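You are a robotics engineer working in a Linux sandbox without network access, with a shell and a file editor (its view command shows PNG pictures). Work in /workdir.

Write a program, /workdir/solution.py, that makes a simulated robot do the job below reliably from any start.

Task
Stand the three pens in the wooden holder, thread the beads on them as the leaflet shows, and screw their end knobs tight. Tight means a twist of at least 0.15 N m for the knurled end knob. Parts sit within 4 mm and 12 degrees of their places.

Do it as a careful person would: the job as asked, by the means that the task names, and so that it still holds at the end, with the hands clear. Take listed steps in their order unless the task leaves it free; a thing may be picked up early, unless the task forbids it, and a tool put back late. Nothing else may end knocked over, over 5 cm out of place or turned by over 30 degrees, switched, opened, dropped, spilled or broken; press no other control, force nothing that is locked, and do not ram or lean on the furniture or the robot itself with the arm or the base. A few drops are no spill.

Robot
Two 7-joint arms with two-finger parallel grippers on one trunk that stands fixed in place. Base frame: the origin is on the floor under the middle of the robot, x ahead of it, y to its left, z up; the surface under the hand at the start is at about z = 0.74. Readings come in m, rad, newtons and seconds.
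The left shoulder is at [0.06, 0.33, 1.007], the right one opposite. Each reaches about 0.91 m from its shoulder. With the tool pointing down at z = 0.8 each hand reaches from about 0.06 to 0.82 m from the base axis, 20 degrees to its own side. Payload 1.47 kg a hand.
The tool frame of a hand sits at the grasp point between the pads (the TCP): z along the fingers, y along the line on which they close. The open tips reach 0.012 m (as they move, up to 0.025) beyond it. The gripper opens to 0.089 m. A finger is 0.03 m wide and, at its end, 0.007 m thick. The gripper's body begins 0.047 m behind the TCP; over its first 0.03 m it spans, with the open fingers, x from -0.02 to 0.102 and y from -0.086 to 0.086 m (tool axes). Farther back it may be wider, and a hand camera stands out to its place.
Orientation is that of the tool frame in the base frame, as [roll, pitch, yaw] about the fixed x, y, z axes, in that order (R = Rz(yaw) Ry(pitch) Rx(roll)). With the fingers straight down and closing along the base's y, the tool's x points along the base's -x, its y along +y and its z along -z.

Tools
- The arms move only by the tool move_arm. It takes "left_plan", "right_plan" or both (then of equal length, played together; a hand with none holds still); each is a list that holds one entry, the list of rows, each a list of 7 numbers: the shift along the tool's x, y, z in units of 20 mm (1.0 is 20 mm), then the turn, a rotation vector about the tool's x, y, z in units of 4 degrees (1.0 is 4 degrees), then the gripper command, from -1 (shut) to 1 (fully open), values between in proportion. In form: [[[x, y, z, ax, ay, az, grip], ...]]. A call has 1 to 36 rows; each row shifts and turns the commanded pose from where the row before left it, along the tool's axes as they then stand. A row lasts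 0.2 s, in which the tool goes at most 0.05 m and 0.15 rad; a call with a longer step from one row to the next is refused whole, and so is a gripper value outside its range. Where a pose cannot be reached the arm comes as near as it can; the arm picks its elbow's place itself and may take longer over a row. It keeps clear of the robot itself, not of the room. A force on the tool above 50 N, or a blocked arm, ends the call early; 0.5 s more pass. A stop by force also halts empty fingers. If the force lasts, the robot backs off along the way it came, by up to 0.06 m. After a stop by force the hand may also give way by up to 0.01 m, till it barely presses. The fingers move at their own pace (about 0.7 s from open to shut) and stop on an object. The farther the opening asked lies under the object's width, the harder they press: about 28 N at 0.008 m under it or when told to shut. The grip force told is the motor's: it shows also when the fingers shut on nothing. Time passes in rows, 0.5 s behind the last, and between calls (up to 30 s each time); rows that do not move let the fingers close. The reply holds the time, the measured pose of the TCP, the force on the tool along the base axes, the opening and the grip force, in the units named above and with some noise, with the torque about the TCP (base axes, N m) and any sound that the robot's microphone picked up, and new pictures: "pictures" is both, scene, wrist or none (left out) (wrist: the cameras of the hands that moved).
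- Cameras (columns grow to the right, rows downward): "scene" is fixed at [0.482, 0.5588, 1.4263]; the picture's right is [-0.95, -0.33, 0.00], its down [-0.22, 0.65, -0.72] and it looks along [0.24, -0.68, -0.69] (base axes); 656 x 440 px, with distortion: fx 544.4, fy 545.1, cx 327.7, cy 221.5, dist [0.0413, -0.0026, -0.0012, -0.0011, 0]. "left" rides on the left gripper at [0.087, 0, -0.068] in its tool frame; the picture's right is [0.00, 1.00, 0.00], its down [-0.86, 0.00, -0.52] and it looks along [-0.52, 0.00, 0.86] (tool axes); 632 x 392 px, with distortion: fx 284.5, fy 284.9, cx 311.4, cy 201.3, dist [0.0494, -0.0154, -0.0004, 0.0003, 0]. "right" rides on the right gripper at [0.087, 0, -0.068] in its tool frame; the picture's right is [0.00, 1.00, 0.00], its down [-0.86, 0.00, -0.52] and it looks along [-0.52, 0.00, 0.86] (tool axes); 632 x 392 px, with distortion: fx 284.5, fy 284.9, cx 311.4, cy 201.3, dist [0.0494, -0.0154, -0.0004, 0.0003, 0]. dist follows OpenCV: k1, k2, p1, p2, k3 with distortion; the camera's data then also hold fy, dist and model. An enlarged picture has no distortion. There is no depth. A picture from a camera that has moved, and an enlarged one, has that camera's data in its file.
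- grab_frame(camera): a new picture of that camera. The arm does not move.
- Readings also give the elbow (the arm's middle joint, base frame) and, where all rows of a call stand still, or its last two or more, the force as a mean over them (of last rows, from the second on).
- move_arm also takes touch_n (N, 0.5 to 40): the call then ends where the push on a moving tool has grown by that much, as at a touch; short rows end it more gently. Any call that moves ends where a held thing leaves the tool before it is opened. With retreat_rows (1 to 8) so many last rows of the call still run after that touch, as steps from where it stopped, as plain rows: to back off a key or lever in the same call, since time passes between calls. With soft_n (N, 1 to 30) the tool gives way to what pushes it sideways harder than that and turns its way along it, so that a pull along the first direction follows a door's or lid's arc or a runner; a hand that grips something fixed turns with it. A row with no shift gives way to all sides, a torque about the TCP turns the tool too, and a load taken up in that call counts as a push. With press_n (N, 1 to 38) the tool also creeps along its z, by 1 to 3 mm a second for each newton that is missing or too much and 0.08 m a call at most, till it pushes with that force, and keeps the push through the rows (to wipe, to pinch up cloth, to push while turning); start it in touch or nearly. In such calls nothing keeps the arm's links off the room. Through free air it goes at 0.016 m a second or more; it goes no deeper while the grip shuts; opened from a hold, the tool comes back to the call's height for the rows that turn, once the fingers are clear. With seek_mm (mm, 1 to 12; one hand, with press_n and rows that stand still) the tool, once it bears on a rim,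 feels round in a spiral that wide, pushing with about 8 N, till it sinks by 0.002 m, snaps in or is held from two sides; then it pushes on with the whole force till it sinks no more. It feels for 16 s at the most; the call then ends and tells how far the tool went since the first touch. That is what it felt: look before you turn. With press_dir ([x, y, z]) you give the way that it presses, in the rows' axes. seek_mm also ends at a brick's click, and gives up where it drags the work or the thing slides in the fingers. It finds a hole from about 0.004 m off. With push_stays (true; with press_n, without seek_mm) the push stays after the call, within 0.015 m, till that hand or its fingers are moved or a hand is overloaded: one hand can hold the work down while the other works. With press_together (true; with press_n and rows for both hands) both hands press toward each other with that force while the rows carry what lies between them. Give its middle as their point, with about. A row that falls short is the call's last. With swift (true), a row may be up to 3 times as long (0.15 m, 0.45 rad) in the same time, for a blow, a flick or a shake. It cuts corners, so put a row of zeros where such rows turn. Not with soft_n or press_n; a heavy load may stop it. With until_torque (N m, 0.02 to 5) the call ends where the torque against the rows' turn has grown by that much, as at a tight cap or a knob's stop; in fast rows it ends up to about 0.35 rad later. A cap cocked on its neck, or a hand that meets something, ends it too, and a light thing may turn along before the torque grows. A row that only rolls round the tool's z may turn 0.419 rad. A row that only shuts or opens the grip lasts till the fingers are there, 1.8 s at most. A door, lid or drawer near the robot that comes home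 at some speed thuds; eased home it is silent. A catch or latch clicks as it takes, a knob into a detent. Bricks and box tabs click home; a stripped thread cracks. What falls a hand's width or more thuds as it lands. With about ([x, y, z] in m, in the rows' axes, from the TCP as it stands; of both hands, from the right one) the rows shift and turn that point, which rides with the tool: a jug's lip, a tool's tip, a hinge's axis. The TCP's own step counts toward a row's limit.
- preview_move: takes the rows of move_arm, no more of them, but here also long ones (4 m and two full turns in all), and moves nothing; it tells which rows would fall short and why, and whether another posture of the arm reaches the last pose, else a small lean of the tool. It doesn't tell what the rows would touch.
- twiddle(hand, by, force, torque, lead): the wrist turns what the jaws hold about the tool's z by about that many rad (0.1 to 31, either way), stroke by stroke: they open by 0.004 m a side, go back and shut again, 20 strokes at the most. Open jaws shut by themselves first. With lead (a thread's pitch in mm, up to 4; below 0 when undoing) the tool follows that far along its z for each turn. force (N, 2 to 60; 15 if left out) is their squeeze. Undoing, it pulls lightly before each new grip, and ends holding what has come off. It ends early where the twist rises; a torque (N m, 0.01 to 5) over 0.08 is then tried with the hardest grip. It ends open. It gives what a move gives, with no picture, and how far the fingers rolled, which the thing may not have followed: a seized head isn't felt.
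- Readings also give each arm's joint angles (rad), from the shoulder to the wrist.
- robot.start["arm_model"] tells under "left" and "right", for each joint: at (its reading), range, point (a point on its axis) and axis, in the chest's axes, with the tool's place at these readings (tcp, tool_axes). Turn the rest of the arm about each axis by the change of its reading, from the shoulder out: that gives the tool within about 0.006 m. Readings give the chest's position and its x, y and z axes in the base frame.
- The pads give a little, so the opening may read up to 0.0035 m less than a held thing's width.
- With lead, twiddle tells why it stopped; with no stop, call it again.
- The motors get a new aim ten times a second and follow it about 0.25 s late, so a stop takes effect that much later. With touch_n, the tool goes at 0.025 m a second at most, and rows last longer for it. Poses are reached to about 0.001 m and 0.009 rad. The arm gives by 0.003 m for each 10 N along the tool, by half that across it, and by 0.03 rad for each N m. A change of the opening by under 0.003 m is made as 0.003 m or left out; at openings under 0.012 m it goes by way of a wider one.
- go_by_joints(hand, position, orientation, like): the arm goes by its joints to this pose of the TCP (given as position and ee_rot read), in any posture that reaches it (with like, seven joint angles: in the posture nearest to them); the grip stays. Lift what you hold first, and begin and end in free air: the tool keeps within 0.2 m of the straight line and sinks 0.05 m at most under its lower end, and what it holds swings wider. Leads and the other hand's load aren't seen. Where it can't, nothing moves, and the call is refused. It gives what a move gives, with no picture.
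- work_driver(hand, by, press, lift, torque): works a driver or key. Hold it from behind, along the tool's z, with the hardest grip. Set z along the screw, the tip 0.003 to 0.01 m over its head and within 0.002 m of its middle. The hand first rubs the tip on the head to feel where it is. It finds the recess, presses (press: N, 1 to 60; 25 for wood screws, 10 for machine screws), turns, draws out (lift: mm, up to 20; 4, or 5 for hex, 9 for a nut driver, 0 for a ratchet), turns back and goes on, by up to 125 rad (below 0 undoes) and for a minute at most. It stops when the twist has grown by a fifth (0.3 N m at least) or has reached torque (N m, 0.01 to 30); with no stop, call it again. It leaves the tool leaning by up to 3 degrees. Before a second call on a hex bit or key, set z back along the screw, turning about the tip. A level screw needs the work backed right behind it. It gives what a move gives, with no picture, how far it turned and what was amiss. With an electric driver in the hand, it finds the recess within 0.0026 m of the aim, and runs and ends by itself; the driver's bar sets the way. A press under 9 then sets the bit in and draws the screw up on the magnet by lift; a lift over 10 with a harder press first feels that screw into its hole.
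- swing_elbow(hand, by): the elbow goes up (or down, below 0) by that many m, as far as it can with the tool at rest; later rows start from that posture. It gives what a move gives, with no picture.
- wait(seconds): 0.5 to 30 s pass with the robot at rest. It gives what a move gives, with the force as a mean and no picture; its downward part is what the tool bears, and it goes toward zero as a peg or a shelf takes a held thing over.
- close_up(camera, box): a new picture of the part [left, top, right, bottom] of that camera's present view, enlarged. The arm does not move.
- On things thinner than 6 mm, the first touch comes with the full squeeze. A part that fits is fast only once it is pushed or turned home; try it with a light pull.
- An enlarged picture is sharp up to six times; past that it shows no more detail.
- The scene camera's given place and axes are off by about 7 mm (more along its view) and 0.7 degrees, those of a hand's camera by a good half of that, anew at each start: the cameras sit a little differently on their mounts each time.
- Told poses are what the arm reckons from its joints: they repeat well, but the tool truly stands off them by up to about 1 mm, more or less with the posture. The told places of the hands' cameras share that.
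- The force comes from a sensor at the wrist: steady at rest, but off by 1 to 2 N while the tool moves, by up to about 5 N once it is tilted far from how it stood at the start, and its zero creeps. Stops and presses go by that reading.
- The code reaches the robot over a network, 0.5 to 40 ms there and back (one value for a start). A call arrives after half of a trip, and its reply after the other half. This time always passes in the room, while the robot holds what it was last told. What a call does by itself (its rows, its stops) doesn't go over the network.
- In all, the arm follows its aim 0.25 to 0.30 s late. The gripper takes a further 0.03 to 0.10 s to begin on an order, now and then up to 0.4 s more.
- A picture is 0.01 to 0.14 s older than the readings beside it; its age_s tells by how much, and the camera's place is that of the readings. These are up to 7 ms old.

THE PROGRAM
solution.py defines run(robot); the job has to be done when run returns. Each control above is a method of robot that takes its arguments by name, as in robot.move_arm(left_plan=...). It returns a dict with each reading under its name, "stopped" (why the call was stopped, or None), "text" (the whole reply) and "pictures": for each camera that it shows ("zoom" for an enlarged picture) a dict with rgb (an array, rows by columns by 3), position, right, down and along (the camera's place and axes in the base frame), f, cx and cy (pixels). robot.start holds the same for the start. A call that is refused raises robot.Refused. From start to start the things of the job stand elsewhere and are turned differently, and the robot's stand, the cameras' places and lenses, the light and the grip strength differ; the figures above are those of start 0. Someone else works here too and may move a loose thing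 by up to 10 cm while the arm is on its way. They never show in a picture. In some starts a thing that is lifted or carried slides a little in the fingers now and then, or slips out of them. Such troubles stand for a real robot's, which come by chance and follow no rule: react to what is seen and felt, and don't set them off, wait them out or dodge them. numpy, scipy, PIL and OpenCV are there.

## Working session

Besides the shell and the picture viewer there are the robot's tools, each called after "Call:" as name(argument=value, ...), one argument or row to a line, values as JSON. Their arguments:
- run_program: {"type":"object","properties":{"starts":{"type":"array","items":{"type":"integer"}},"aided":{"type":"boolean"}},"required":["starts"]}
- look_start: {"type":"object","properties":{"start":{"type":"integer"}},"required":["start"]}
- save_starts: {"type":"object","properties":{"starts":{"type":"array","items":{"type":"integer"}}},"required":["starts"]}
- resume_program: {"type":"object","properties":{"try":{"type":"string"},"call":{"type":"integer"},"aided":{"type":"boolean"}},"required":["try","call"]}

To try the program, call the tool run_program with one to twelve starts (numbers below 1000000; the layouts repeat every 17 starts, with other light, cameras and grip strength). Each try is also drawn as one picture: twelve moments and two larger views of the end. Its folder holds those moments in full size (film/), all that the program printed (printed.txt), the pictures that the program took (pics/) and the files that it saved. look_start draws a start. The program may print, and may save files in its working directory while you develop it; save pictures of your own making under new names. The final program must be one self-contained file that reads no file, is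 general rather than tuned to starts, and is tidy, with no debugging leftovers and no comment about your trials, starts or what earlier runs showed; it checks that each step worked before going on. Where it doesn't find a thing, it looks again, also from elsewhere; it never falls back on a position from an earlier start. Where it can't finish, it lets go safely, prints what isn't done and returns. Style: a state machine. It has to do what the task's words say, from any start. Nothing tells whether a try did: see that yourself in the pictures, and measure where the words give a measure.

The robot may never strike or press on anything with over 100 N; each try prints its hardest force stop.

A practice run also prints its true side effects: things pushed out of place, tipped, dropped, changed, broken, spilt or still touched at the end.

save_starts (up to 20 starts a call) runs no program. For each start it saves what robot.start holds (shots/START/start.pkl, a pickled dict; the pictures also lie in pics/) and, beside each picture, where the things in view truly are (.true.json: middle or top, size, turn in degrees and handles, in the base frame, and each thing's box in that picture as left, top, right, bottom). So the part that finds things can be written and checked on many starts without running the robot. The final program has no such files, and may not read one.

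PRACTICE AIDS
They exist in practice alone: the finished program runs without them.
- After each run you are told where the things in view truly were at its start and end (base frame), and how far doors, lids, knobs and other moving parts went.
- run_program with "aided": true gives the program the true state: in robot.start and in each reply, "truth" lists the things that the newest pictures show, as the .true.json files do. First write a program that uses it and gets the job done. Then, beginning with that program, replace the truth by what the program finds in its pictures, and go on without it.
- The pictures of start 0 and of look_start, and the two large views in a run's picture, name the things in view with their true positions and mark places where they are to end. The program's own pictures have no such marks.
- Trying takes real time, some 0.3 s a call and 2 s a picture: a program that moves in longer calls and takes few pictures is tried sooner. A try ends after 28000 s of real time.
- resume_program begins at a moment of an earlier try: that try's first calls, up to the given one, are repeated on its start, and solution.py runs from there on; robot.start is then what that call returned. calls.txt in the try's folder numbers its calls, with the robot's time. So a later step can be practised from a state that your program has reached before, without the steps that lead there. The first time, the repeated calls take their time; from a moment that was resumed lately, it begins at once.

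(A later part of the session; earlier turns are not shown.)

```bash
cd /workdir && cat dev/p6_bench.py
```

```text
# ------------------------------------------------------------------ the leaflet

BEAD_LAYERS = ((ROUND, 'round', ('white', 'orange', 'green')),
               (FLOWER, 'flower', ('red', 'white', 'yellow')),
               (ROUND, 'round', ('yellow', 'blue', 'pink')))
ROD_TOP = PEN_SEATED + PEN_LENGTH
STACK_FOOT = PEN_SEATED + COLLAR_TOP
THREAD_PITCH = 0.5 * MM
THREAD_TRAVEL = 3 * MM      # from where a knob's thread takes to where it meets the beads


class Part:
    """One step of the leaflet: what goes into or onto which hole. A pen has no shape or layer."""

    def __init__(self, name, colour, hole, shape=None, layer=None):
        self.name, self.colour, self.hole, self.shape, self.layer = name, colour, hole, shape, layer
        self.pose = None            # where it was last seen lying
        self.view = None            # and the picture of that
        self.near = None            # where to look for it first
        self.tried = []             # azimuths from which it could not be taken
        self.misses = 0             # how often it has missed its rod
        self.turned = 0.0           # how far a knob has been run down
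        self.placed = False         # it has been brought to its place and is to be looked for there
        self.done = False

    @property
    def seat(self):
        """The height of a threaded part's middle."""
        return STACK_FOOT + (self.layer + 0.5) * PART_HEIGHT

    @property
    def proud(self):
        """How far a knob still is above that."""
        return max(0.0, THREAD_TRAVEL - THREAD_PITCH * self.turned / (2 * np.pi)) if self.shape is KNOB else 0.0


def leaflet_steps():
    pens = list(zip(HOLES, PEN_COLOURS))
    parts = [Part(f'{colour} pen', colour, hole) for hole, colour in pens]
    for layer, (shape, kind, colours) in enumerate(BEAD_LAYERS):
        parts += [Part(f'{colour} {kind} bead', colour, hole, shape, layer) for hole, colour in zip(HOLES, colours)]
    return parts + [Part(f'knob of the {colour} pen', 'grey', hole, KNOB, 3) for hole, colour in pens]


# ------------------------------------------------------------------ the bench

WORK_SPOT = upright([0.415, 0.02, HOLDER_TOP], 16 * DEG)
LOW_TRAVEL = TABLE + 0.065
GRIP_DEPTH = 18 * MM        # how far past the TCP a bead's or knob's middle is held
OVERHEAD = 0.062            # with the hand this far back, its camera looks almost straight down on a thing
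PARKED_JOINTS = (0.0, -0.1, 0.0, 2.1, 0.0, 1.0, -0.4)
PLAY = 5 * MM               # between an open finger and the thing
PICK_PLAY = 3 * MM          # and where a neighbour may be near


class Bench:
    """What the robot knows of the table, and how its hands look at it and get about on it."""

    def __init__(self, robot):
        self.left, self.right = self.hands = Hand(robot, 'left'), Hand(robot, 'right')
        self.hand = self.left
        self.parts = leaflet_steps()
        self.holder = None
        self.holder_lost = False
        self.last_drop = None       # where a part last left the fingers by itself

    def other(self, hand):
        return self.left if hand is self.right else self.right

    @property
    def row(self):
        """The direction of the holder's row of holes, away from the robot."""
        return wrap(bearing(self.holder.R[:, 0]), np.pi)

    def on_axis(self, part, z):
        return at_height(self.holder(HOLES[part.hole]), z)

    # ---- getting about

    def obstacles(self):
        """Points (x, y, z, radius) that cover the holder and what stands in it."""
        grid = np.mgrid[-85:86:10, -37.5:38:12.5, -30:1:15].reshape(3, -1).T * MM
        points = [np.c_[self.holder(grid), np.zeros(len(grid))]]
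        for part in self.parts:
            if part.placed and part.shape:
                points.append([[*self.on_axis(part, part.seat), part.shape.radius]])
            elif part.placed:
                points.append([[*self.on_axis(part, z), 8 * MM if z < STACK_FOOT - 5 * MM else 3 * MM]
                               for z in np.arange(HOLDER_TOP, ROD_TOP, 5 * MM)])
        return np.vstack(points)

    def use(self, hand):
        """Let that hand work, with the other one out of its way."""
        self.park(self.other(hand))
        self.hand = hand

    def park(self, hand, ahead=0.55, aside=0.3):
        """Bring the hand aside by its joints, which keeps the elbow from swinging out."""
        spot = Pose([ahead, aside * hand.side, 0.99], tool_axes(-25 * DEG * hand.side, 10 * DEG))
        if norm(hand.aim.p - spot.p) > 0.02:
            hand.rise(spot.p[2])
            hand.unwind()
            if not hand.swing_to(spot, PARKED_JOINTS):
                hand.roll(hand.side * hand.read('joint angles')[6])
                self.travel(hand, spot)

    def travel(self, hand, target, floor=LOW_TRAVEL):
        """Go to the pose by the lowest way that keeps clear of the holder and the pens."""
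        if target is None:
            raise Trouble('the place is out of reach')
        hand.lift_elbow()
        obstacles = self.obstacles() if self.holder else None
        for z in np.arange(floor, 0.98, 0.015):
            stops = hand.raised(hand.aim, z), hand.raised(target, z), target
            if obstacles is None:
                break
            gaps = [hand.clearance(pose, obstacles) for pose in hand.path(stops, 0.012)]
            if min(gaps) >= min(gaps[0], gaps[-1], 0.022) - MM:
                break
        if abs(target.p[1]) > 0.38:
            hand.go(*stops, touch_n=10)     # so far out, a wall or a basket may be in the way
        else:
            hand.go(*stops)

    def come_sideways(self, hand, point, azimuth):
        """Go to the point with the fingers down, then raise them halfway towards the azimuth.

        Turning first and raising afterwards leaves the wrist above the hand, clear of the table.
        """
        self.travel(hand, Pose(point, tool_axes(azimuth)))
        hand.lift_elbow(0.37)
        hand.go(Pose(point, tool_axes(azimuth, 45 * DEG)))
        hand.lift_elbow(0.41)

    def room_around(self, hand, point, holder_counts):
        """Look at the table there; gives a function that tells how far some points are from any thing on it."""
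        aside = 0.5 * hand.side if hand.held else 0.0
        self.travel(hand, hand.viewpoint(at_height(point, TABLE), 0.0, 0.34, aside, -0.22, 10 * DEG))
        plan = Plan(hand.look(), TABLE, point - 0.22, point + 0.22, 2 * MM)
        busy = plan.edges() | ~plan.seen
        holder = plan.covered(np.vstack([holder_corners(self.holder, 0.02, z) for z in (0, -HOLDER_SIZE[2])]))
        busy = busy | holder if holder_counts else busy & ~holder
        room = cv2.distanceTransform((~busy).astype(np.uint8), cv2.DIST_L2, 3) * plan.step
        return lambda points: plan.at(room, points).min()

    def clear_spot(self, hand, wanted, size, shifts):
        """The pose nearest to the wanted one at which a patch of that size is bare table."""
        room = self.room_around(hand, wanted.p, holder_counts=wanted is not WORK_SPOT)
        patch = wanted(np.mgrid[-0.5:0.5:21j, -0.5:0.5:11j, 0:1].reshape(3, -1).T * [*size[:2], 0])

        def cost(shift):
            return norm(shift) + 20 * max(0.0, 0.014 - room(patch + shift))

        best = min((np.array([x, y, 0.0]) for x, y in itertools.product(*shifts)), key=cost)
        print('   spot', best, round(cost(best), 3), room(patch + best))  #DBG
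        if room(patch + best) < 2 * MM:
            raise Trouble('there is no bare place on the table')
        return wanted.shifted(best)

    # ---- the holder

    def calibrate_on_holder(self, hand, azimuth):
        """Look at the holes from several sides to learn how the camera sits; gives the pictures."""
        hand.opening = 0.02
        views = []
        for turned, distance, right in ((0, 0.28, 0), (0, 0.17, 0.6), (0, 0.17, -0.6), (-80, 0.16, 0), (80, 0.16, 0)):
            pose = hand.viewpoint(self.holder.p, azimuth + turned * DEG, distance, right)
            if pose:
                self.travel(hand, pose)
                views.append(hand.look(self.holder.p, 0.16))
        found = calibrate(views, self.holder)
        print('   calibration', hand.name, len(views), found and (found[0].p / MM, rotvec(found[0].R) / DEG, found[1].p, round(found[2] / MM, 2)))  #DBG
        if found is None or found[2] > 0.5 * MM:
            raise Trouble('the holes of the holder were not seen well')
        hand.fix, holder, _ = found
        self.holder = upright(at_height(holder.p, HOLDER_TOP), bearing(holder.R[:, 0]))
        for view in views:
            view.pose = view.told * hand.fix
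        return views

    def accept_holder(self, holder):
        """Take the new pose, keeping which end is which; gives how far the holder has moved."""
        before = self.holder or holder
        if holder.R[:, 0] @ before.R[:, 0] < 0:
            holder = holder * upright([0, 0, 0], np.pi)
        self.holder = holder
        return holder_shift(holder, before)

    def track_holder(self, hand, allowed=8 * MM):
        """Bring the holder's pose up to date from where the hand is."""
        holder = follow_holder(hand.look(), self.holder)
        if holder is None:
            self.holder_lost = True
            raise Trouble('the holder is not where it was')
        moved = self.accept_holder(holder)
        if moved > 1.5 * MM: print('   holder moved', round(moved / MM, 1))  #DBG
        if moved > allowed:
            raise Trouble('the holder was moved')

    def holder_is_handy(self):
        off = np.abs(self.holder.p - WORK_SPOT.p)
        return off[0] < 0.05 and off[1] < 0.1 and abs(self.row - bearing(WORK_SPOT.R[:, 0])) < 8 * DEG

    def plan_carry(self, spot):
        """The easiest hand, grip (in the holder's axes) and end pose to bring the holder to the spot."""
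        plans = []
        for hand, end, pitch, back, flip in itertools.product(
                self.hands, (0, np.pi), np.arange(0, 46, 15) * DEG, (0, 0.02, 0.04), (0, np.pi)):
            grip = Pose(-back * heading(end) - 7 * MM * UP, tool_axes(end, pitch))
            goal = spot * upright([0, 0, 0], flip)
            poses = [self.holder * grip, goal * grip]
            if all(hand.can_reach(pose.shifted(UP * lift)) for pose in poses for lift in (0, 0.06)):
                twists = [abs(hand.twist(pose)) for pose in poses]
                cost = pitch + 25 * back + 5 * hand.stretch(poses[0]) + 0.15 * sum(np.square(twists))
                plans.append((cost, hand, grip, goal))
        if not plans:
            raise Trouble('the holder is out of reach')
        return min(plans, key=lambda plan: plan[0])[1:]

    # ---- finding parts

    def lookouts(self, part):
        """Hands and the points to look at: where the part should be, where one fell, its tray, the whole table."""
        hand = self.right if part.shape in (ROUND, FLOWER) else self.left
        places = [part.near] + [self.last_drop] * (self.last_drop is not part.near)
        for x, y in [np.clip(place[:2], (0.38, -0.32), (0.8, 0.32)) for place in places if place is not None]:
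            for nearer in (0.0, 0.08):
                yield self.left if y > 0.05 else self.right if y < -0.05 else hand, np.array([x - nearer, y, TABLE])
        tray = 0.62 if part.shape else 0.7, 0.22
        for x, y in (tray, (0.5, 0.28), (0.36, 0.14), (0.68, 0.0), (0.5, 0.0), (0.78, 0.25)):
            for who in (hand, self.other(hand)):
                yield who, np.array([x, y * who.side, TABLE])

    def note_place(self, part):
        """Remember where the part lies, as the place to look first for it and for those of its tray."""
        part.near = part.pose.p if part.shape else part.pose([0, 0, 0.07])
        for other in self.parts:
            if other.near is None and other.shape is KNOB:
                if not part.shape and other.hole == part.hole:
                    other.near = part.pose([0, 0, -0.035])
            elif other.near is None and bool(other.shape) == bool(part.shape):
                other.near = part.near

    def hidden_by_pens(self, eye, point):
        """Whether a standing pen or its beads are in front of that point."""
        tops = self.obstacles()
        tops = tops[tops[:, 3] > 0]
        aside = np.linalg.norm(np.cross(tops[:, :3] - eye, unit(point - eye)), axis=1)
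        return bool(np.any(aside < tops[:, 3] + 2 * MM))

    def on_top_or_table(self, view, spot):
        """Where a part that shows at this spot of the table is: there, or on the holder in front of it."""
        on_top = view.on_level(view.project(spot), HOLDER_TOP + PART_HEIGHT / 2)
        return on_top if np.all(np.abs(self.holder.local(on_top)[:2]) < HOLDER_SIZE[:2] / 2) else spot

    def see_pen(self, hand, part):
        """Each pose at which the pen seems to lie, with the picture of it."""
        for middle, yaw in pen_spots(hand.look(), part.colour):
            if self.hidden_by_pens(hand.camera.p, middle) or not within_reach(middle):
                continue
            view = hand.look(middle, 0.19)
            fit = max((fit_lying_pen(view, lying_pen(view.on_level(view.project(middle), z), yaw + half))
                       for half in (0, np.pi) for z in (PEN_ON_RAILS, TABLE + 7 * MM)), key=lambda fit: fit.share)
            if rod_contrast(view, end_for_end(fit.pose)) > rod_contrast(view, fit.pose):
                fit = fit_lying_pen(view, end_for_end(fit.pose))
            print('   candidate', middle, fit.pose.p, fit.pose.axis, rounded(fit.support), round(rod_contrast(view, fit.pose), 2))  #DBG
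            if (fit.support.get('barrel', 0) > 0.5 and rod_contrast(view, fit.pose) > 0.08
                    and pen_colour(view, fit.pose) == part.colour):
                yield fit.pose, view

    def candidates(self, hand, part, around):
        if part.shape is KNOB:
            yield from filter(within_reach, outline_spots(hand.look(around, 0.15), KNOB))
        yield from likely_spots(hand.look(), part.colour)

    def see_turned(self, hand, part, around):
        """Each pose at which the bead or knob seems to lie, with the picture of it."""
        tried = []
        for spot in self.candidates(hand, part, around):
            if self.hidden_by_pens(hand.camera.p, spot) or any(norm(spot - old) < 8 * MM for old in tried):
                continue
            tried.append(spot)
            view = hand.look(spot, 0.08)
            pose = identify(view, part.shape, self.on_top_or_table(view, spot))
            if pose and (part.shape is KNOB or colour_at(view, pose.p) == part.colour):
                yield part.shape.best_way_up(pose), view

    # ---- planning grasps

    def pen_grasp(self, hand, part, backwards=False):
        """The tool pose on a lying pen, or None. It leans so that the wrist is high once the pen is upright."""
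        pen = part.pose
        on_rails = pen([0, 0, 0.05])[2] > PEN_ON_RAILS - 4 * MM and abs(pen.axis[2]) < 0.08 and len(part.tried) % 2 == 0
        along, depth, most = (55 * MM, 15 * MM, 12) if on_rails else (66 * MM, 20 * MM, 2)
        way = -pen.axis if backwards else pen.axis
        obstacles = self.obstacles()
        for lean in np.arange(most, -2, -1) * DEG:
            axes = tool_axes(bearing(way), np.arcsin(way[2]) - lean)
            grasp = Pose(pen([0, 0, along]) - axes[:, 2] * depth, axes)
            if hand.can_reach(grasp, 3 * MM) and hand.clearance(grasp, obstacles, 0.026) > 2 * MM:
                return grasp
        return None

    def turned_grasp(self, hand, part):
        """The best tool pose on a bead or knob, or None. A toppled one is taken by the fingers' corners.

        Where no grasp suits the way it lies, any that gets it out into the open will do.
        """
        pose = part.pose
        around = hand.outward(pose.p) / 2 + np.arange(24) * 15 * DEG
        if pose.axis[2] > 0.9:
            azimuths = bearing(pose.R[:, 0]) + (18 + np.arange(10) * 36) * DEG if part.shape.petals else around
            ways = itertools.product(azimuths, (0.0, 9 * MM, -9 * MM), np.array([0, 10, -10, 20]) * DEG)
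        elif pose.axis[2] < -0.9:
            ways = itertools.product(around, [-10 * MM], [0.0])
        else:
            ends = (1, -1) if part.shape is not KNOB and pose.axis[2] < 0.35 else (1,)
            ways = [(bearing(end * pose.axis), -10 * MM, 0.0) for end in ends]
        anyhow = itertools.product(around, (0.0, 10 * MM, -10 * MM), np.array([0, 15, -15, 30, -30]) * DEG)
        return self.best_grasp(hand, part, [(0.0, *way) for way in ways] + [(1.8, *way) for way in anyhow])

    def best_grasp(self, hand, part, ways):
        """Of these ways (drawback, azimuth, place across the fingers, pitch), the one with the most room."""
        pose = part.pose
        half = part.shape.half_width(pose) + PICK_PLAY
        plan = Plan(part.view, pose.p[2], pose.p - 0.04, pose.p + 0.04, 0.5 * MM)
        busy = plan.things() & ~plan.covered(pose(1.25 * part.shape.surface[::23]))
        ends = np.array([[x, side * (half + y), FINGERTIP] for x in np.linspace(-17, 17, 19) * MM
                         for y in np.linspace(-1, 11, 7) * MM for side in (1, -1)])
        floor = pose(part.shape.surface)[:, 2].min() + 2.5 * MM
        obstacles, best = self.obstacles(), (np.inf, None)
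        for cost, azimuth, aside, pitch in ways:
            axes = tool_axes(azimuth, pitch)
            grasp = Pose(pose.p - axes @ [aside, 0, GRIP_DEPTH], axes)
            lift = max(0.0, floor - grasp(ends)[:, 2].min())
            grasp = grasp * Pose([0, 0, -lift])
            cost += (0.25 * abs(wrap(azimuth - hand.outward(pose.p) / 2)) + 60 * abs(aside) + 4 * abs(pitch)
                     + 6 * np.sqrt(plan.at(busy, grasp(ends)).mean())
                     + 2 * sum(abs(wrap(azimuth - old, np.pi)) < 25 * DEG for old in part.tried))
            if (cost < best[0] and lift < 4.5 * MM and hand.can_reach(grasp)
                    and min(hand.clearance(grasp.shifted(UP * z), obstacles, 2 * half) for z in (0, 0.025)) > 1.5 * MM):
                best = cost, grasp
        return best[1]

    def grasp_for(self, hand, part):
        if part.shape:
            return self.turned_grasp(hand, part)
        return self.pen_grasp(hand, part) or self.pen_grasp(hand, part, backwards=True)

    # ---- measuring

    def refit_pen(self, hand, part):
        view = hand.look(part.pose([0, 0, 0.065]), 0.15)
        fits = [fit_lying_pen(view, part.pose * Pose(UP * slide)) for slide in (0.0, 16 * MM, -16 * MM)]
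        fit = next((fit for fit in fits if fit.share > 0.8), None)
        if fit is None:
            fit = max(fits[0], fit_slanted_pen([part.view, view], part.pose), key=lambda fit: fit.share)
        print('   pen', round(fit.share, 2), fit.pose.axis, (fit.pose.p - part.pose.p) / MM, rounded(fit.support))  #DBG
        other_way = rod_contrast(view, end_for_end(fit.pose)) > rod_contrast(view, fit.pose)
        if fit.support.get('barrel', 0) < 0.5 or other_way:
            raise Trouble(f'the {part.name} is not where it was')
        part.pose = fit.pose

    def refit_turned(self, hand, part, earlier=None):
        """Bring a lying part's pose up to date, with an earlier picture for its height; gives the picture."""
        view = hand.look(part.pose.p, 0.04)
        on_end = abs(part.pose.axis[2]) > 0.9
        if earlier:
            orientations = part.shape.either_way_up(part.pose.R)
        else:
            orientations = [part.pose.R] + ([] if on_end else part.shape.toppled())
        fit = fit_resting(view, part.shape, part.pose.p, orientations, 4 * MM if earlier else 8 * MM)
        standing = on_end and fit.pose.axis[2] > 0
        print('   part', (fit.pose.p - part.pose.p) / MM, fit.pose.p / MM, fit.pose.axis, round(fit.match, 2))  #DBG
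        if fit.match < 0.4:
            raise Trouble(f'the {part.name} is not where it was')
        if earlier:
            unsure = spread(2, 2, 2, 0.2 if standing else 5, 5 if part.shape.petals else 0.01)
            fit = Fit([earlier, view], part.shape, fit.pose, unsure, behind_fingers, reaches=(12, 7, 4, 3, 2))
        part.pose = upright(fit.pose.p, bearing(fit.pose.R[:, 0])) if standing else part.shape.best_way_up(fit.pose)
        return view

    def measure_pen(self, hand, part):
        """Bring up to date how the pen lies in the fingers."""
        view = hand.look()
        was = view.tool * hand.held
        rolled = np.interp(hand.width / MM, (12.0, 12.9, 13.4), (30, 20, 0)) * DEG
        start, _ = search(view, pen_outline, was * upright([0, 0, 0], rolled), spread(3, 0.5, 6, 0.01, 0.01), 12 * MM,
                          behind_fingers)
        unsure = [2 * MM, MM, 5 * MM, 0.5 * DEG, 5 * DEG, 2 * DEG]
        fit = Fit([view], pen_outline, start, unsure, behind_fingers, reaches=(10, 7, 4, 3, 2))
        d = was.inverse() * fit.pose  #DBG
        print('   held pen', d.p / MM, rotvec(d.R) / DEG, rounded(fit.support), hand.width)  #DBG
        if fit.share < 0.55 or not hand.holding:
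            hand.unsure = True
            raise Trouble(f'the {part.name} has slid in the fingers')
        held = view.tool.inverse() * fit.pose
        hand.held = Pose(held.p, frame_along(held.axis, [0, 0, -1]))

    def measure_turned(self, hand, part):
        """Bring up to date how the bead or knob sits in the fingers."""
        view = hand.look(hand.pose(hand.held.p), 0.04)
        fit = fit_held(view, part.shape, view.tool * hand.held)
        held = view.tool.inverse() * fit.pose
        print('   held', held.p / MM, hand.held.p / MM, held.axis, round(fit.match, 2), hand.width)  #DBG
        if fit.match < 0.4 or not hand.holding:
            hand.unsure = True
            raise Trouble(f'the {part.name} has slid in the fingers')
        # One picture tells the direction well and the distance poorly, so the least slide is assumed.
        ray = unit(held.p - view.tool.local(view.eye))
        slid = (held.p - hand.held.p) * [1, 0, 1]
        doubt = 1 / (1 + (0.3 + norm(np.cross(slid, ray)) / MM) ** 2)
        tilted = angle_between(held.axis, hand.held.axis) > 3.5 * DEG
        hand.held = Pose(held.p - doubt * (slid @ ray) * ray, held.R if tilted else hand.held.R)

    def see_rod(self, hand, part):
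        """Where the top of the part's rod is."""
        guess = upright(self.on_axis(part, ROD_TOP))
        view = hand.look(guess.p, 0.03)

        def outline(eye):
            return rod_outline(eye, min(ROD_TOP - part.seat + PART_HEIGHT / 2, 15 * MM))

        pose, _ = search(view, outline, guess, spread(3, 3, 0.01, 0.01, 0.01), 7 * MM)
        fit = Fit([view], outline, pose, spread(1, 1, 0.1, 1, 0.01), reaches=(4, 3, 2))
        print('   rod', (fit.pose.p - guess.p) / MM, rounded(fit.support))  #DBG
        if fit.share < 0.66:
            raise Trouble('the rod is not in sight')
        return fit.pose.p

    def off_the_beads(self, hand, part):
        """How far the held knob is from the axis of the bead beneath it."""
        beneath = at_height(hand.pose(hand.held.p), part.seat - PART_HEIGHT)
        view = hand.look(beneath, 0.045)
        fit = fit_resting(view, ROUND, beneath, ROUND.standing(), 6 * MM)
        print('   beneath', (view.on_level(view.project(fit.pose.p), beneath[2]) - beneath) / MM, rounded(fit.support))  #DBG
        return norm(view.on_level(view.project(fit.pose.p), beneath[2]) - beneath)

    def see_standing(self, hand, part):
        """Whether a pen stands home in the part's hole, and not on its rim."""
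        pen = Pose(self.on_axis(part, PEN_SEATED), self.holder.R)
        view = hand.look(pen([0, 0, 0.085]), 0.13)
        home, caught = (fit_standing_pen(view, pen.shifted(UP * z)) for z in (0.0, ON_RIM))
        print('   standing', (home.pose.p - pen.p) / MM, rounded(home.support), (caught.pose.p - pen.p) / MM, rounded(caught.support))  #DBG
        collar = home.support.get('collar', 0)
        return home.support.get('barrel', 0) > 0.55 and collar > max(0.55, caught.support.get('collar', 0))

    def see_threaded(self, hand, part):
        """The pose of the bead or knob on its rod, or None. In doubt the hand looks from further sides."""
        seat = self.on_axis(part, part.seat + part.proud)
        aside = np.copysign(70 * DEG, hand.twist(hand.aim))
        for angle in (0.0, aside, aside):
            hand.roll(angle)
            fit = fit_resting(hand.look(seat, 0.045), part.shape, seat, part.shape.standing(), 6 * MM)
            print('   threaded', (fit.pose.p - seat) / MM, round(fit.match, 2), rounded(fit.support))  #DBG
            if fit.match > 0.45 and norm(fit.pose.p - seat) < 8 * MM:
                return fit.pose
        return None
```

```bash
cd /workdir && cat dev/p7_job.py
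```

```text
# ------------------------------------------------------------------ the job

TOUCH = 4.0                 # N
SNUG = 0.09                 # N m
TIGHT = 0.15                # N m
MOST_TWIST = 0.3            # N m; the fingers slip on a knob before this
KNOB_GRIP = 17.5 * MM       # the TCP's height over the knob's middle, with the fingertips on the knob alone
LOW_KNOB_GRIPS = np.array([14.5, 14.0, 13.5]) * MM      # and with them on the top bead's shoulder too
SWING = 150 * DEG           # how far the wrist turns to each side
BARREL_GRIP = HOLDER_TOP + 0.03
MOST_SLIDE = 14 * MM        # how far a pen may be left to slide home by itself
BY_FLATS = 12.4 * MM        # a grip narrower than this has the barrel by its flats
CLUTTER_TOP = TABLE + 0.068
BARE_STRIP = 0.435          # the table is free of clutter up to this x
NUDGES = np.array([[0, 0, 0], [0, 0, 0], [1, 0, 0], [-1, 0, 0], [0, 1, 0], [0, -1, 0]]) * 1.3 * MM
MOST_TROUBLES = 18          # for one step


class Job(Bench):
    """The state machine. Each state is a method that gives the next state or raises Trouble."""

    def __init__(self, robot):
        super().__init__(robot)
        self.part = None
        self.ready = False          # the holder is at the work spot and both cameras are calibrated
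        self.room = None            # how far points to the left of the holder are from any thing
        self.troubles = 0
        self.doubts = []            # what could not be shown to be done

    def run(self):
        state = self.survey
        while state:
            try:
                state = state()
            except Trouble as trouble:
                print(f'Trouble: {trouble}.')
                self.troubles += 1
                state = self.recover if self.troubles <= MOST_TROUBLES else self.give_up

    # ---- the holder

    def survey(self):
        """Look over the table and learn its colour in each camera."""
        for hand in self.hands:
            hand.opening = 0.02
            self.park(hand)
            hand.go(Pose([0.54, 0.2 * hand.side, 0.99], tool_axes(0, 25 * DEG)))
            view = hand.look()
            patch = np.mgrid[0.36:0.5:0.01, -0.3:0.3:0.01, TABLE:1].reshape(3, -1).T
            hand.table = np.median(view.colours(patch), 0)
        return self.find_holder

    def find_holder(self):
        far, near = (0.58, 31), (0.42, 15)
        for x, pitch in (near, far, (0.5, 20)) if self.ready else (far, near, (0.6, 45)):
            for hand in (self.right, self.left):
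                self.use(hand)
                self.travel(hand, Pose([x, 0.08 * hand.side, 0.99], tool_axes(0, pitch * DEG)), 0.95)
                holder = spot_holder(hand.look())
                if holder:
                    self.accept_holder(holder)
                    self.holder_lost = False
                    return self.next_part if self.ready else self.fetch_holder
        raise Trouble('the holder is not in sight')

    def fetch_holder(self):
        """Set the holder down near the robot, where both hands reach it from above and from the side."""
        if self.holder_is_handy():
            return self.calibrate
        spot = self.clear_spot(self.hand, WORK_SPOT, HOLDER_SIZE,
                               (np.arange(-15, 11, 5) * MM, np.arange(-70, 71, 10) * MM))
        hand, grip, goal = self.plan_carry(spot)
        self.use(hand)
        self.calibrate_on_holder(hand, hand.outward(self.holder.p))
        hand.opening = FULL_OPENING
        self.travel(hand, (self.holder * grip).shifted(UP * 0.055))
        self.track_holder(hand)
        hand.go((self.holder * grip).shifted(UP * 0.035))
        hand.go(self.holder * grip, step=0.005, touch_n=8)
        hand.grip(0)
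        if abs(hand.width - HOLDER_SIZE[1]) > 4 * MM:
            raise Trouble('the holder is not in the fingers')
        lift = UP * 0.03
        between = Pose(0.3 * self.holder.p + 0.7 * goal.p, self.holder.R)
        hand.go(hand.aim.shifted(lift), step=0.006)
        hand.go((between * grip).shifted(lift), (goal * grip).shifted(lift), step=0.02)
        hand.move((goal * grip).shifted(-3 * MM * UP), step=0.004, touch_n=TOUCH + 2)
        hand.grip(FULL_OPENING)
        hand.rise(HOLDER_TOP + 0.06)
        self.holder = goal
        self.track_holder(hand, np.inf)
        if not self.holder_is_handy():
            raise Trouble('the holder has not come to the work spot')
        return self.calibrate

    def calibrate(self):
        """Calibrate both cameras at the work spot and tell the holder's front by its lettering."""
        ink = {1: 0.0, -1: 0.0}
        for hand in (self.hand, self.other(self.hand)):
            self.use(hand)
            for view in self.calibrate_on_holder(hand, self.row):
                aside = self.holder.local(view.eye)[1]
                if abs(aside) > 0.08:
                    side = int(np.sign(aside))
                    ink[side] = max(ink[side], lettering(view, self.holder, side))
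        print('   ink', ink)  #DBG
        if max(ink.values()) < 1.5 * min(ink.values()):
            raise Trouble('the lettering of the holder was not seen')
        if ink[1] > ink[-1]:
            self.holder = self.holder * upright([0, 0, 0], np.pi)
        # The pens go in from the near end on, so that the hand never passes one that stands.
        self.parts[:3] = sorted(self.parts[:3], key=lambda pen: self.on_axis(pen, TABLE)[0])
        self.use(self.left)
        self.room = self.room_around(self.left, self.holder.p + [0.04, 0.22, 0], holder_counts=False)
        for part in self.parts[:3]: print('   room', self.room(self.on_axis(part, 0) - np.outer([0.16, 0.2, WRIST_BACK], heading(self.row - 120 * DEG))))  #DBG
        self.ready, self.troubles = True, 0
        return self.next_part

    # ---- fetching a part

    def next_part(self):
        part = next((part for part in self.parts if not part.done), None)
        if part is not self.part:
            self.part, self.troubles = part, 0
        if part is None:
            return self.finish
        astray = not self.parts[0].placed and not self.holder_is_handy()
        for hand in self.hands:
            if hand.held:
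                self.use(hand)
                return self.lay_down if astray else self.after_pick()
        if astray:
            self.ready = False
            return self.fetch_holder
        if not part.placed:
            return self.find_part
        return self.check_turned if part.shape else self.check_pen

    def find_part(self):
        part = self.part
        for hand, point in self.lookouts(part):
            pitch = np.interp(point[0], (0.5, 0.7), (5, 20)) * DEG
            pose = hand.viewpoint(at_height(point, TABLE), hand.outward(point) / 2, 0.30, down=-0.2, pitch=pitch)
            if pose is None:
                continue
            self.use(hand)
            hand.opening = 0.02
            self.travel(hand, pose)
            hand.unwind()
            sightings = self.see_turned(hand, part, point) if part.shape else self.see_pen(hand, part)
            for part.pose, part.view in sightings:
                for taker in (hand, self.other(hand)) if part.shape else self.hands:
                    if self.grasp_for(taker, part):
                        self.note_place(part)
                        self.use(taker)
                        return self.pick_turned if part.shape else self.pick_pen
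        self.troubles += 5
        raise Trouble(f'the {part.name} is nowhere in sight and in reach')

    def pick_pen(self):
        hand, part = self.hand, self.part
        hand.opening = 0.018 if part.tried else 0.026
        self.travel(hand, hand.raised(self.grasp_for(hand, part), part.pose.p[2] + 0.04))
        self.refit_pen(hand, part)
        grasp = self.grasp_for(hand, part)
        if grasp is None:
            raise Trouble(f'the {part.name} cannot be reached')
        hand.go(grasp.shifted(UP * 0.02))
        if hand.move(grasp, step=0.004, touch_n=TOUCH + 2) and hand.pose.p[2] > grasp.p[2] + 2 * MM:
            part.tried.append(hand.azimuth(grasp))
            raise Trouble(f'the fingers met something beside the {part.name}')
        self.refit_pen(hand, part)
        hand.grip(0)
        if not 10.5 * MM < hand.width < 15 * MM:
            raise Trouble(f'the {part.name} is not in the fingers')
        held = hand.pose.inverse() * part.pose
        hand.held, part.tried = Pose(held.p * [1, 0, 1], frame_along(held.axis * [1, 0, 1], [0, 0, -1])), []
        hand.rise(LOW_TRAVEL + 0.01)
        return self.after_pick()

    def pick_turned(self):
        hand, part = self.hand, self.part
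        half = part.shape.half_width(part.pose)
        hand.opening = 2 * (half + PICK_PLAY)
        grasp, obstacles = self.turned_grasp(hand, part), self.obstacles()
        grip = grasp.shifted(-part.pose.p)
        behind = grasp.shifted(-OVERHEAD * heading(hand.azimuth(grasp)))
        overheads = [behind.shifted(-back * grasp.axis) for back in (0.035, 0.09, 0.17)]
        self.travel(hand, next((pose for pose in overheads
                                if hand.can_reach(pose) and hand.clearance(pose, obstacles) > 0.01), overheads[-1]))
        overhead = self.refit_turned(hand, part)
        for _ in range(2):
            expected = part.pose.axis
            if expected[2] < 0.9:
                grip = (self.turned_grasp(hand, part) or grasp).shifted(-part.pose.p)
            part.tried.append(hand.azimuth(grip.shifted(part.pose.p)))
            print('   grasp', hand.name, round(part.tried[-1] / DEG), grip.local([0, 0, 0]) / MM, grip.axis)  #DBG
            self.travel(hand, grip.shifted(part.pose.p + UP * 0.024), TABLE + 0.05)
            self.refit_turned(hand, part, overhead)
            if part.shape is not KNOB or part.pose.axis @ expected > 0:
                break
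            part.tried.pop()
        grasp = grip.shifted(part.pose.p)
        hand.go(grasp.shifted(UP * 0.017), settle=0)
        stopped = hand.move(grasp, step=0.004, touch_n=TOUCH)
        short = hand.pose.p[2] - grasp.p[2] if stopped else 0.0
        # A part that is hemmed in from all sides is at last taken by the fingertips and set down in the open.
        if short > (1.5 * MM if len(part.tried) < 3 else 9 * MM):
            raise Trouble(f'the fingers met something beside the {part.name}')
        hand.grip(0)
        if not 10 * MM < hand.width < 2 * half + 2.5 * MM:
            raise Trouble(f'the {part.name} is not in the fingers')
        held = hand.pose.inverse() * part.pose
        if part.shape is not KNOB and held.axis[0] < -0.8:
            held = other_way_up(held)
        hand.held, hand.unsure, part.tried = Pose(held.p * [1, 0, 1], held.R), short > 1.5 * MM, []
        hand.rise(LOW_TRAVEL)
        return self.after_pick()

    def after_pick(self):
        """The state that suits the way in which the hand holds the part."""
        hand, part = self.hand, self.part
        axis = hand.held.axis
        if hand.unsure:
            return self.lay_down
        if part.shape is None:
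            return self.stand_pen if hand is self.left and axis[0] > 0.9 and -0.45 < axis[2] < 0.06 else self.lay_down
        if axis[2] > -0.88:
            return self.lay_down
        return self.start_knob if part.shape is KNOB else self.thread_bead

    def turned_rest(self, hand):
        """A bare spot for the held bead or knob, and the tool's axes that leave it as upright as can be."""
        shifts = np.arange(-20, 61, 10) * MM, np.arange(-30, 81, 10) * MM * hand.side
        wanted = upright([0.37, self.holder.p[1] + 0.16 * hand.side, TABLE])
        spot = self.clear_spot(hand, wanted, [0.05, 0.05], shifts).p
        axis = hand.held.axis
        tilt = np.arctan2(axis[0], -axis[2]) * (abs(axis[1]) < 0.7)
        pitch = np.clip(tilt + 2 * np.pi * (tilt < -2), -12 * DEG, 63 * DEG)
        if pitch > 25 * DEG:
            azimuth = -100 * DEG * hand.side
            self.come_sideways(hand, at_height(spot, 0.88), azimuth)
        else:
            # What tilt is left is turned to the front, from where the next grasp can take it up.
            leaning = tool_axes(0.0, pitch) @ axis
            azimuth = np.clip(-bearing(leaning), -70 * DEG, 70 * DEG) * (leaning[2] < 0.9)
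        return spot, tool_axes(azimuth, pitch)

    def pen_rest(self, hand):
        """A bare spot for the held pen, and the tool's axes that leave it level and easy for the left hand."""
        shifts = np.arange(-20, 61, 10) * MM, np.arange(0, 81, 10) * MM
        wanted = upright([0.39, self.holder.p[1] + 0.18, TABLE], 60 * DEG)
        spot = self.clear_spot(hand, wanted, [0.16, 0.05], shifts).p
        way = np.sign(hand.held.axis[0])
        azimuth = 60 * DEG if way > 0 else -120 * DEG if hand is self.left else 180 * DEG
        return spot, tool_axes(azimuth, np.clip(np.arcsin(way * hand.held.axis[2]), -0.25, 0.25))

    def lay_down(self):
        """Set the held part on the bare table, to take it anew."""
        hand, part = self.hand, self.part
        self.troubles += 1
        spot, axes = self.turned_rest(hand) if part.shape else self.pen_rest(hand)
        body = hand.held(part.shape.surface[::7] if part.shape else PEN_CORNERS)
        lowest = (np.vstack([body, [[x, 0, FINGERTIP + MM] for x in (-0.015, 0.015)]]) @ axes[2]).min()
        down = Pose(spot - at_height(axes @ body.mean(0), lowest), axes)
        self.travel(hand, down.shifted(UP * 0.05))
        hand.move(down.shifted(-MM * UP), step=0.003, touch_n=TOUCH if part.shape else 2 * TOUCH)
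        # A part that has slid may be wedged behind the pads, and comes out only if they open wide.
        hand.grip(max(hand.width, 0.028 * hand.unsure) + 2 * PLAY)
        hand.held, hand.unsure, part.near = None, False, spot
        hand.go(hand.aim.shifted(UP * 0.03), step=0.006)
        self.withdraw(hand)
        return self.next_part if self.troubles <= MOST_TROUBLES else self.give_up

    # ---- pens

    def seated_pen_pose(self, hand):
        """The tool pose with the held pen home in its hole, the hand coming from its own side.

        The barrel's corners meet those of the hole, be it held by them or by its flats. Where the wrist
        would then hang low among the other things on the table, it is turned towards the bare strip at the front.
        """
        pen = min((upright(self.on_axis(self.part, PEN_SEATED), self.row + k * 60 * DEG) for k in range(6)),
                  key=lambda pen: abs(wrap(bearing((pen * hand.held.inverse()).axis) + 115 * DEG)))
        for spin in np.arange(30 if hand.width < BY_FLATS else 0, 46, 2) * DEG:
            pose = pen * upright([0, 0, 0], spin) * hand.held.inverse()
            body, wrist = pose(np.outer((-0.18, -WRIST_BACK), UP))
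            if (wrist[2] + MOST_SLIDE > CLUTTER_TOP + WRIST_RADIUS or wrist[0] < BARE_STRIP - WRIST_RADIUS
                    or self.room([body, wrist]) > WRIST_RADIUS + 0.02):
                break
        return pose

    def beside_hole(self, part):
        """Where the left hand waits, and from where it looks, when it works on that hole."""
        azimuth = self.row - 120 * DEG
        return self.on_axis(part, 0.87) - 0.115 * heading(azimuth) + [0.05, 0, 0], azimuth

    def stand_pen(self):
        hand, part = self.hand, self.part
        depth = HOLDER_TOP - PEN_SEATED
        waiting, azimuth = self.beside_hole(part)
        self.come_sideways(hand, waiting, azimuth)
        self.track_holder(hand)
        hand.go(Pose(waiting, self.seated_pen_pose(hand).R))
        hand.lift_elbow(0.42)
        self.measure_pen(hand, part)
        if self.after_pick() != self.stand_pen:
            return self.lay_down
        part.placed = True
        hand.go(self.seated_pen_pose(hand).shifted(UP * (depth + 0.018)))
        self.measure_pen(hand, part)
        hole = self.holder * Pose(HOLES[part.hole])
        fit = Fit([hand.look(hole.p, 0.06)], hole_outline, hole, spread(2, 2, 0.1, 0.01, 1), behind_fingers)
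        print('   hole', (fit.pose.p - hole.p) / MM, round(fit.share, 2), fit.count, hand.read('joint angles'))  #DBG
        if fit.count > 8 and fit.share < 0.3:
            raise Trouble('the hole is not under the pen')
        seated = self.seated_pen_pose(hand)
        # A hand that lies nearly level stays clear of the table and lets the pen slide the last bit.
        short = np.clip(max(TABLE + 0.028 - seated([BODY_BLOCK[0], 0, BODY_BLOCK[5]])[2],
                            CLUTTER_TOP + WRIST_RADIUS - seated([0, 0, -WRIST_BACK])[2]), 0, MOST_SLIDE)
        hand.go(seated.shifted(UP * (depth + 0.003)), step=0.01)
        hand.move(seated.shifted(UP * short), step=0.003, touch_n=TOUCH)
        print('   seated', 'stopped' if hand.reading['stopped'] else None, round(short / MM), round(bearing(seated.axis) / DEG), (hand.pose.p - seated.p) / MM, hand.read('contact_force'))  #DBG
        height = hand.pose.p[2] - seated.p[2]
        if height > ON_RIM + 6 * MM or (height > short + 2 * MM and not self.rock_pen(hand, part)):
            raise Trouble(f'the {part.name} does not go into its hole')
        hand.grip(0.03)
        hand.held = None
        hand.go((hand.aim * Pose([0, 0, -0.035])).shifted(UP * 0.03), step=0.012)
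        hand.go(Pose(waiting, seated.R), Pose(waiting, tool_axes(azimuth, 45 * DEG)))
        return self.check_pen

    def rock_pen(self, hand, part):
        """With the barrel caught on the hole's rim, hold the pen loosely and circle till it slides home."""
        middle = hand.aim
        hand.grip(0.017)
        for radius in np.array([3, 4, 3, 4, 5]) * MM:
            hand.go(*[middle.shifted(radius * heading(k * np.pi / 4)) for k in range(9)], middle)
            if self.see_standing(hand, part):
                return True
        hand.grip(0)
        hand.unsure = True
        return False

    def feel_for_pen(self):
        """A pen that is not home may lean in its hole; the fingers shut over the hole to take it out."""
        hand, part = self.left, self.part
        waiting, azimuth = self.beside_hole(part)
        axes = tool_axes(azimuth, 76 * DEG)
        grip = Pose(self.on_axis(part, BARREL_GRIP) - 0.005 * axes[:, 2], axes)
        hand.opening, part.placed = 0.046, False
        hand.go(Pose(waiting, axes), grip * Pose([0, 0, -0.05]))
        hand.go(grip, step=0.005, touch_n=TOUCH + 2)
        hand.grip(0)
        hand.held, hand.unsure = hand.pose.inverse() * upright(self.on_axis(part, PEN_SEATED + ON_RIM)), True
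        raise Trouble(f'the {part.name} is not in its place')

    # ---- beads and knobs

    def over_rod(self, hand, rod, gap):
        """The tool pose that holds the part upright, with its foot that far above the rod's top."""
        axes = tool_axes(self.row)
        axis = axes @ hand.held.axis
        axes = turn(unit(np.cross(axis, UP)) * angle_between(axis, UP)) @ axes
        return Pose(rod + UP * (gap + PART_HEIGHT / 2) - axes @ hand.held.p, axes)

    def bring_over_rod(self, hand, part):
        """Bring the held part just over its rod; gives the rod's top."""
        aside = 7 * NUDGES[self.troubles % len(NUDGES)] - OVERHEAD * heading(self.row)
        self.travel(hand, self.over_rod(hand, self.on_axis(part, ROD_TOP) + aside, 0.028))
        self.track_holder(hand)
        rod = self.see_rod(hand, part) + NUDGES[part.misses % len(NUDGES)]
        for gaps, step in (((0.02, 0.008), 0.015), ((0.003,), 0.005)):
            self.measure_turned(hand, part)
            if self.after_pick() == self.lay_down:
                raise Trouble(f'the {part.name} has tipped in the fingers')
            hand.go(*[self.over_rod(hand, rod, gap) for gap in gaps], step=step)
        print('   miss', (hand.pose.p - self.over_rod(hand, rod, 0).p) / MM)  #DBG
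        part.placed = True
        return rod

    def missed_rod(self):
        """The trouble with a part that does not go on. After each third miss it is set down and taken anew."""
        self.part.misses += 1
        self.hand.unsure = self.part.misses % 3 == 0
        return Trouble(f'the {self.part.name} does not go onto its rod')

    def thread_bead(self):
        hand, part = self.hand, self.part
        rod = self.bring_over_rod(hand, part)
        if hand.move(self.over_rod(hand, rod, -7 * MM), step=0.002, settle=0, touch_n=TOUCH):
            raise self.missed_rod()
        home = self.over_rod(hand, self.on_axis(part, ROD_TOP), part.seat - PART_HEIGHT / 2 - ROD_TOP)
        touched = (hand.move(home.shifted(2 * MM * UP), step=0.005, settle=0, touch_n=TOUCH + 2)
                   or hand.move(home.shifted(-5 * MM * UP), step=0.0015, touch_n=TOUCH))
        print('   home', touched and touched[:20], (hand.pose.p - home.p) / MM, hand.read('contact_force'))  #DBG
        if not touched and hand.holding:
            raise Trouble(f'there is no pen under the {part.name}')
        hand.grip(2 * (part.shape.radius + PLAY))
        hand.held = None
        hand.rise(ROD_TOP + FINGERTIP + 0.025)
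        return self.check_turned

    def start_knob(self):
        """Put the knob on the rod's end and turn it till its thread has taken."""
        hand, part = self.hand, self.part
        rod = self.bring_over_rod(hand, part)
        hand.move(self.over_rod(hand, rod, -6 * MM), step=0.001, settle=0, touch_n=3)
        depth = self.over_rod(hand, rod, 0).p[2] - hand.pose.p[2]
        print('   depth', round(depth / MM, 2), (hand.pose.p - self.over_rod(hand, rod, 0).p) / MM)  #DBG
        if not (0.5 * MM < depth < 5 * MM and hand.holding and self.off_the_beads(hand, part) < 3 * MM):
            raise self.missed_rod()
        start = hand.aim.shifted(-0.5 * MM * UP)
        axis = upright(start(hand.held.p))
        part.turned = min(np.pi, hand.twist(start) + 130 * DEG)
        hand.go(*[axis * upright([0, 0, 0], -angle) * axis.inverse() * start
                  for angle in np.linspace(0, part.turned, 8)[1:]])
        hand.grip(2 * (KNOB.radius + PLAY))
        hand.held = None
        hand.rise(ROD_TOP + FINGERTIP + 0.025)
        return self.check_turned

    def hold_pen(self):
        """The right hand takes the barrel by its flats, so that the twist does not turn the holder."""
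        hand, part = self.right, self.part
        self.use(hand)
        azimuth = self.row + 90 * DEG
        waiting = self.on_axis(part, 0.88) - 0.13 * heading(azimuth)
        hand.opening = 0.028
        self.come_sideways(hand, waiting, azimuth)
        self.track_holder(hand)
        axes = tool_axes(azimuth, 82 * DEG)
        grip = Pose(self.on_axis(part, BARREL_GRIP) - 0.015 * axes[:, 2], axes)
        hand.go(Pose(waiting, axes), grip * Pose([0, 0, -0.04]))
        hand.go(grip, step=0.005, touch_n=TOUCH + 2)
        hand.grip(0)
        print('   keeper', hand.width, hand.read('contact_force'), hand.read('joint angles'), hand.read('elbow'))  #DBG
        if not 10 * MM < hand.width < 15 * MM:
            raise Trouble('the pen is not between the fingers')
        return self.run_down

    def on_knob(self, hand, height):
        """The tool pose at the start of a stroke, that high over the seated knob's middle."""
        point = self.part.pose.p + UP * height
        return Pose(point, tool_axes(hand.outward(point) + SWING))

    def stroke(self, height, torque):
        """Wind back, take the knob and turn it; tells whether it withstood that torque."""
        hand = self.left
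        hand.roll(hand.twist(hand.aim) - SWING)
        hand.go(self.on_knob(hand, height), step=0.004, touch_n=TOUCH + 2)
        hand.grip(0)
        width = hand.width
        if abs(width - 2 * KNOB.radius) > 4 * MM:
            raise Trouble('the knob is not between the fingers')
        turned, stopped = hand.roll(2 * SWING, push=THREAD_PITCH, until_torque=torque)
        print('   stroke', round(height / MM, 1), torque, 'turned', round(turned / DEG), round(self.part.turned + turned, 1), stopped and stopped[28:60], 'w', width, hand.width, 'z', round((hand.pose.p[2] - self.part.seat) / MM, 1), hand.read('ft_torque')[2], hand.read('contact_force'), hand.read('grasp_force'), knob_truth(self))  #DBG
        hand.grip(2 * (KNOB.radius + PLAY))
        self.part.turned += turned
        return bool(stopped) and 'torque' in stopped and width < 2 * KNOB.radius + MM

    def run_down(self):
        """The left hand turns the knob stroke by stroke till it meets the beads."""
        hand = self.hand = self.left
        part = self.part
        part.pose = upright(self.on_axis(part, part.seat))
        hand.opening = 2 * (KNOB.radius + PLAY)
        self.travel(hand, self.on_knob(hand, 0.045), 0.94)
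        knob = self.see_threaded(hand, part)
        if knob is None:
            raise Trouble('the knob is not on its pen')
        ray = knob.p - hand.camera.p
        part.pose = upright(at_height(knob.p + ray * (part.seat + part.proud - knob.p[2]) / ray[2], part.seat))
        last = part.turned + 1.6 * 2 * np.pi * THREAD_TRAVEL / THREAD_PITCH
        while part.turned < last:
            if self.stroke(KNOB_GRIP + part.proud, SNUG):
                return self.tighten_knob
        part.turned = 0.0
        raise Trouble('the knob does not run down')

    def tighten_knob(self):
        """Turn the knob home with the fingertips holding the top bead down, then try its twist."""
        for height in LOW_KNOB_GRIPS:
            self.stroke(height, MOST_TWIST)
        if not any(self.stroke(KNOB_GRIP, TIGHT) for _ in range(5)):
            if not self.stroke(KNOB_GRIP, SNUG):
                raise Trouble('the knob does not come tight')
            self.doubts.append(f'the full twist of the {self.part.name}, on which the fingers slip')
        self.part.done = True
        self.left.rise(ROD_TOP + FINGERTIP + 0.05)
        self.park(self.left)
        self.withdraw(self.right)
        return self.next_part

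    # ---- checks, troubles and the end

    def check_pen(self):
        """See whether the pen stands home in its hole."""
        hand, part = self.left, self.part
        self.use(hand)
        waiting, azimuth = self.beside_hole(part)
        if norm(hand.aim.p - waiting) > 0.012 or not hand.level:
            self.come_sideways(hand, waiting, azimuth)
        self.track_holder(hand)
        if not self.see_standing(hand, part):
            part.near = self.on_axis(part, TABLE)
            return self.feel_for_pen
        self.withdraw(hand)
        part.done = True
        return self.next_part

    def check_turned(self):
        """See whether the bead or knob is where the leaflet has it."""
        hand, part = self.hand, self.part
        self.use(hand)
        above = self.on_axis(part, ROD_TOP + FINGERTIP + 0.025)
        if norm(hand.aim.p - above) > 0.012:
            self.travel(hand, Pose(above, tool_axes(self.row)))
        if self.see_threaded(hand, part) is None:
            part.placed, part.near, part.turned = False, self.on_axis(part, TABLE), 0.0
            raise Trouble(f'the {part.name} is not in its place')
        if part.shape is KNOB:
            return self.hold_pen
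        part.done = True
        return self.next_part

    def withdraw(self, hand):
        """Bring the hand out of whatever it was doing, into free air with the fingers down."""
        if hand.opening == 0 and not hand.held:
            if hand.width > 0.05:
                hand.move(hand.aim.shifted(-0.04 * UP), step=0.004, touch_n=TOUCH + 2)
            hand.grip(min(max(hand.width + 2.4 * PLAY, 0.028), FULL_OPENING))
        if hand.level:
            if hand.held or hand is self.left:
                hand.go(hand.aim.shifted(UP * max(0.0, (0.865 if hand.held else 0.84) - hand.aim.p[2])), step=0.008)
            if self.holder and norm((hand.aim.p - self.holder.p)[:2]) < 0.11:
                hand.back_off(0.07)
            hand.rise(0.88)
            hand.go(Pose(hand.aim.p, tool_axes(hand.azimuth(hand.aim))))
        elif self.holder and hand.clearance(hand.aim, self.obstacles()) < 0.02:
            hand.rise(ROD_TOP + FINGERTIP + 0.03)
        else:
            hand.rise(LOW_TRAVEL + 0.01)

    def recover(self):
        """Take stock after a trouble: keep what is still held, get clear, and go on from what is seen."""
        for hand in self.hands:
            if hand.held and hand.holding:
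                self.part.placed = False
            elif hand.held:
                self.part.near = self.last_drop = hand.pose(hand.held.p if self.part.shape else [0, 0, 0])
                hand.held, hand.unsure = None, False
            self.withdraw(hand)
            if self.troubles > (MOST_TROUBLES / 2 if hand.held else 2) or self.other(hand).level:
                self.park(hand)
        if not self.ready or self.holder_lost:
            return self.find_holder
        return self.next_part

    def give_up(self):
        """Set down what is held and leave the rest as it is."""
        for hand in self.hands:
            try:
                if hand.held and hand.holding:
                    self.withdraw(hand)
                    self.travel(hand, Pose([0.38, 0.2 * hand.side, LOW_TRAVEL], tool_axes(0.0)))
                    hand.move(hand.aim.shifted((TABLE + FINGERTIP - LOW_TRAVEL) * UP), step=0.003, touch_n=TOUCH)
                hand.held = None
                self.withdraw(hand)
            except Trouble as trouble:
                print(f'Trouble: {trouble}.')
        return self.finish

    def finish(self):
        """Leave the hands clear of the work and the work in plain view, and report."""
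        for hand in self.hands:
            try:
                self.park(hand)
                self.park(hand, 0.63, 0.2)
            except Trouble as trouble:
                print(f'Trouble: {trouble}.')
        left_over = [part.name for part in self.parts if not part.done] + self.doubts
        print('Not done: ' + '; '.join(left_over) + '.' if left_over else 'All three pens are done.')
        return None


def run(robot):
    Job(robot).run()
```

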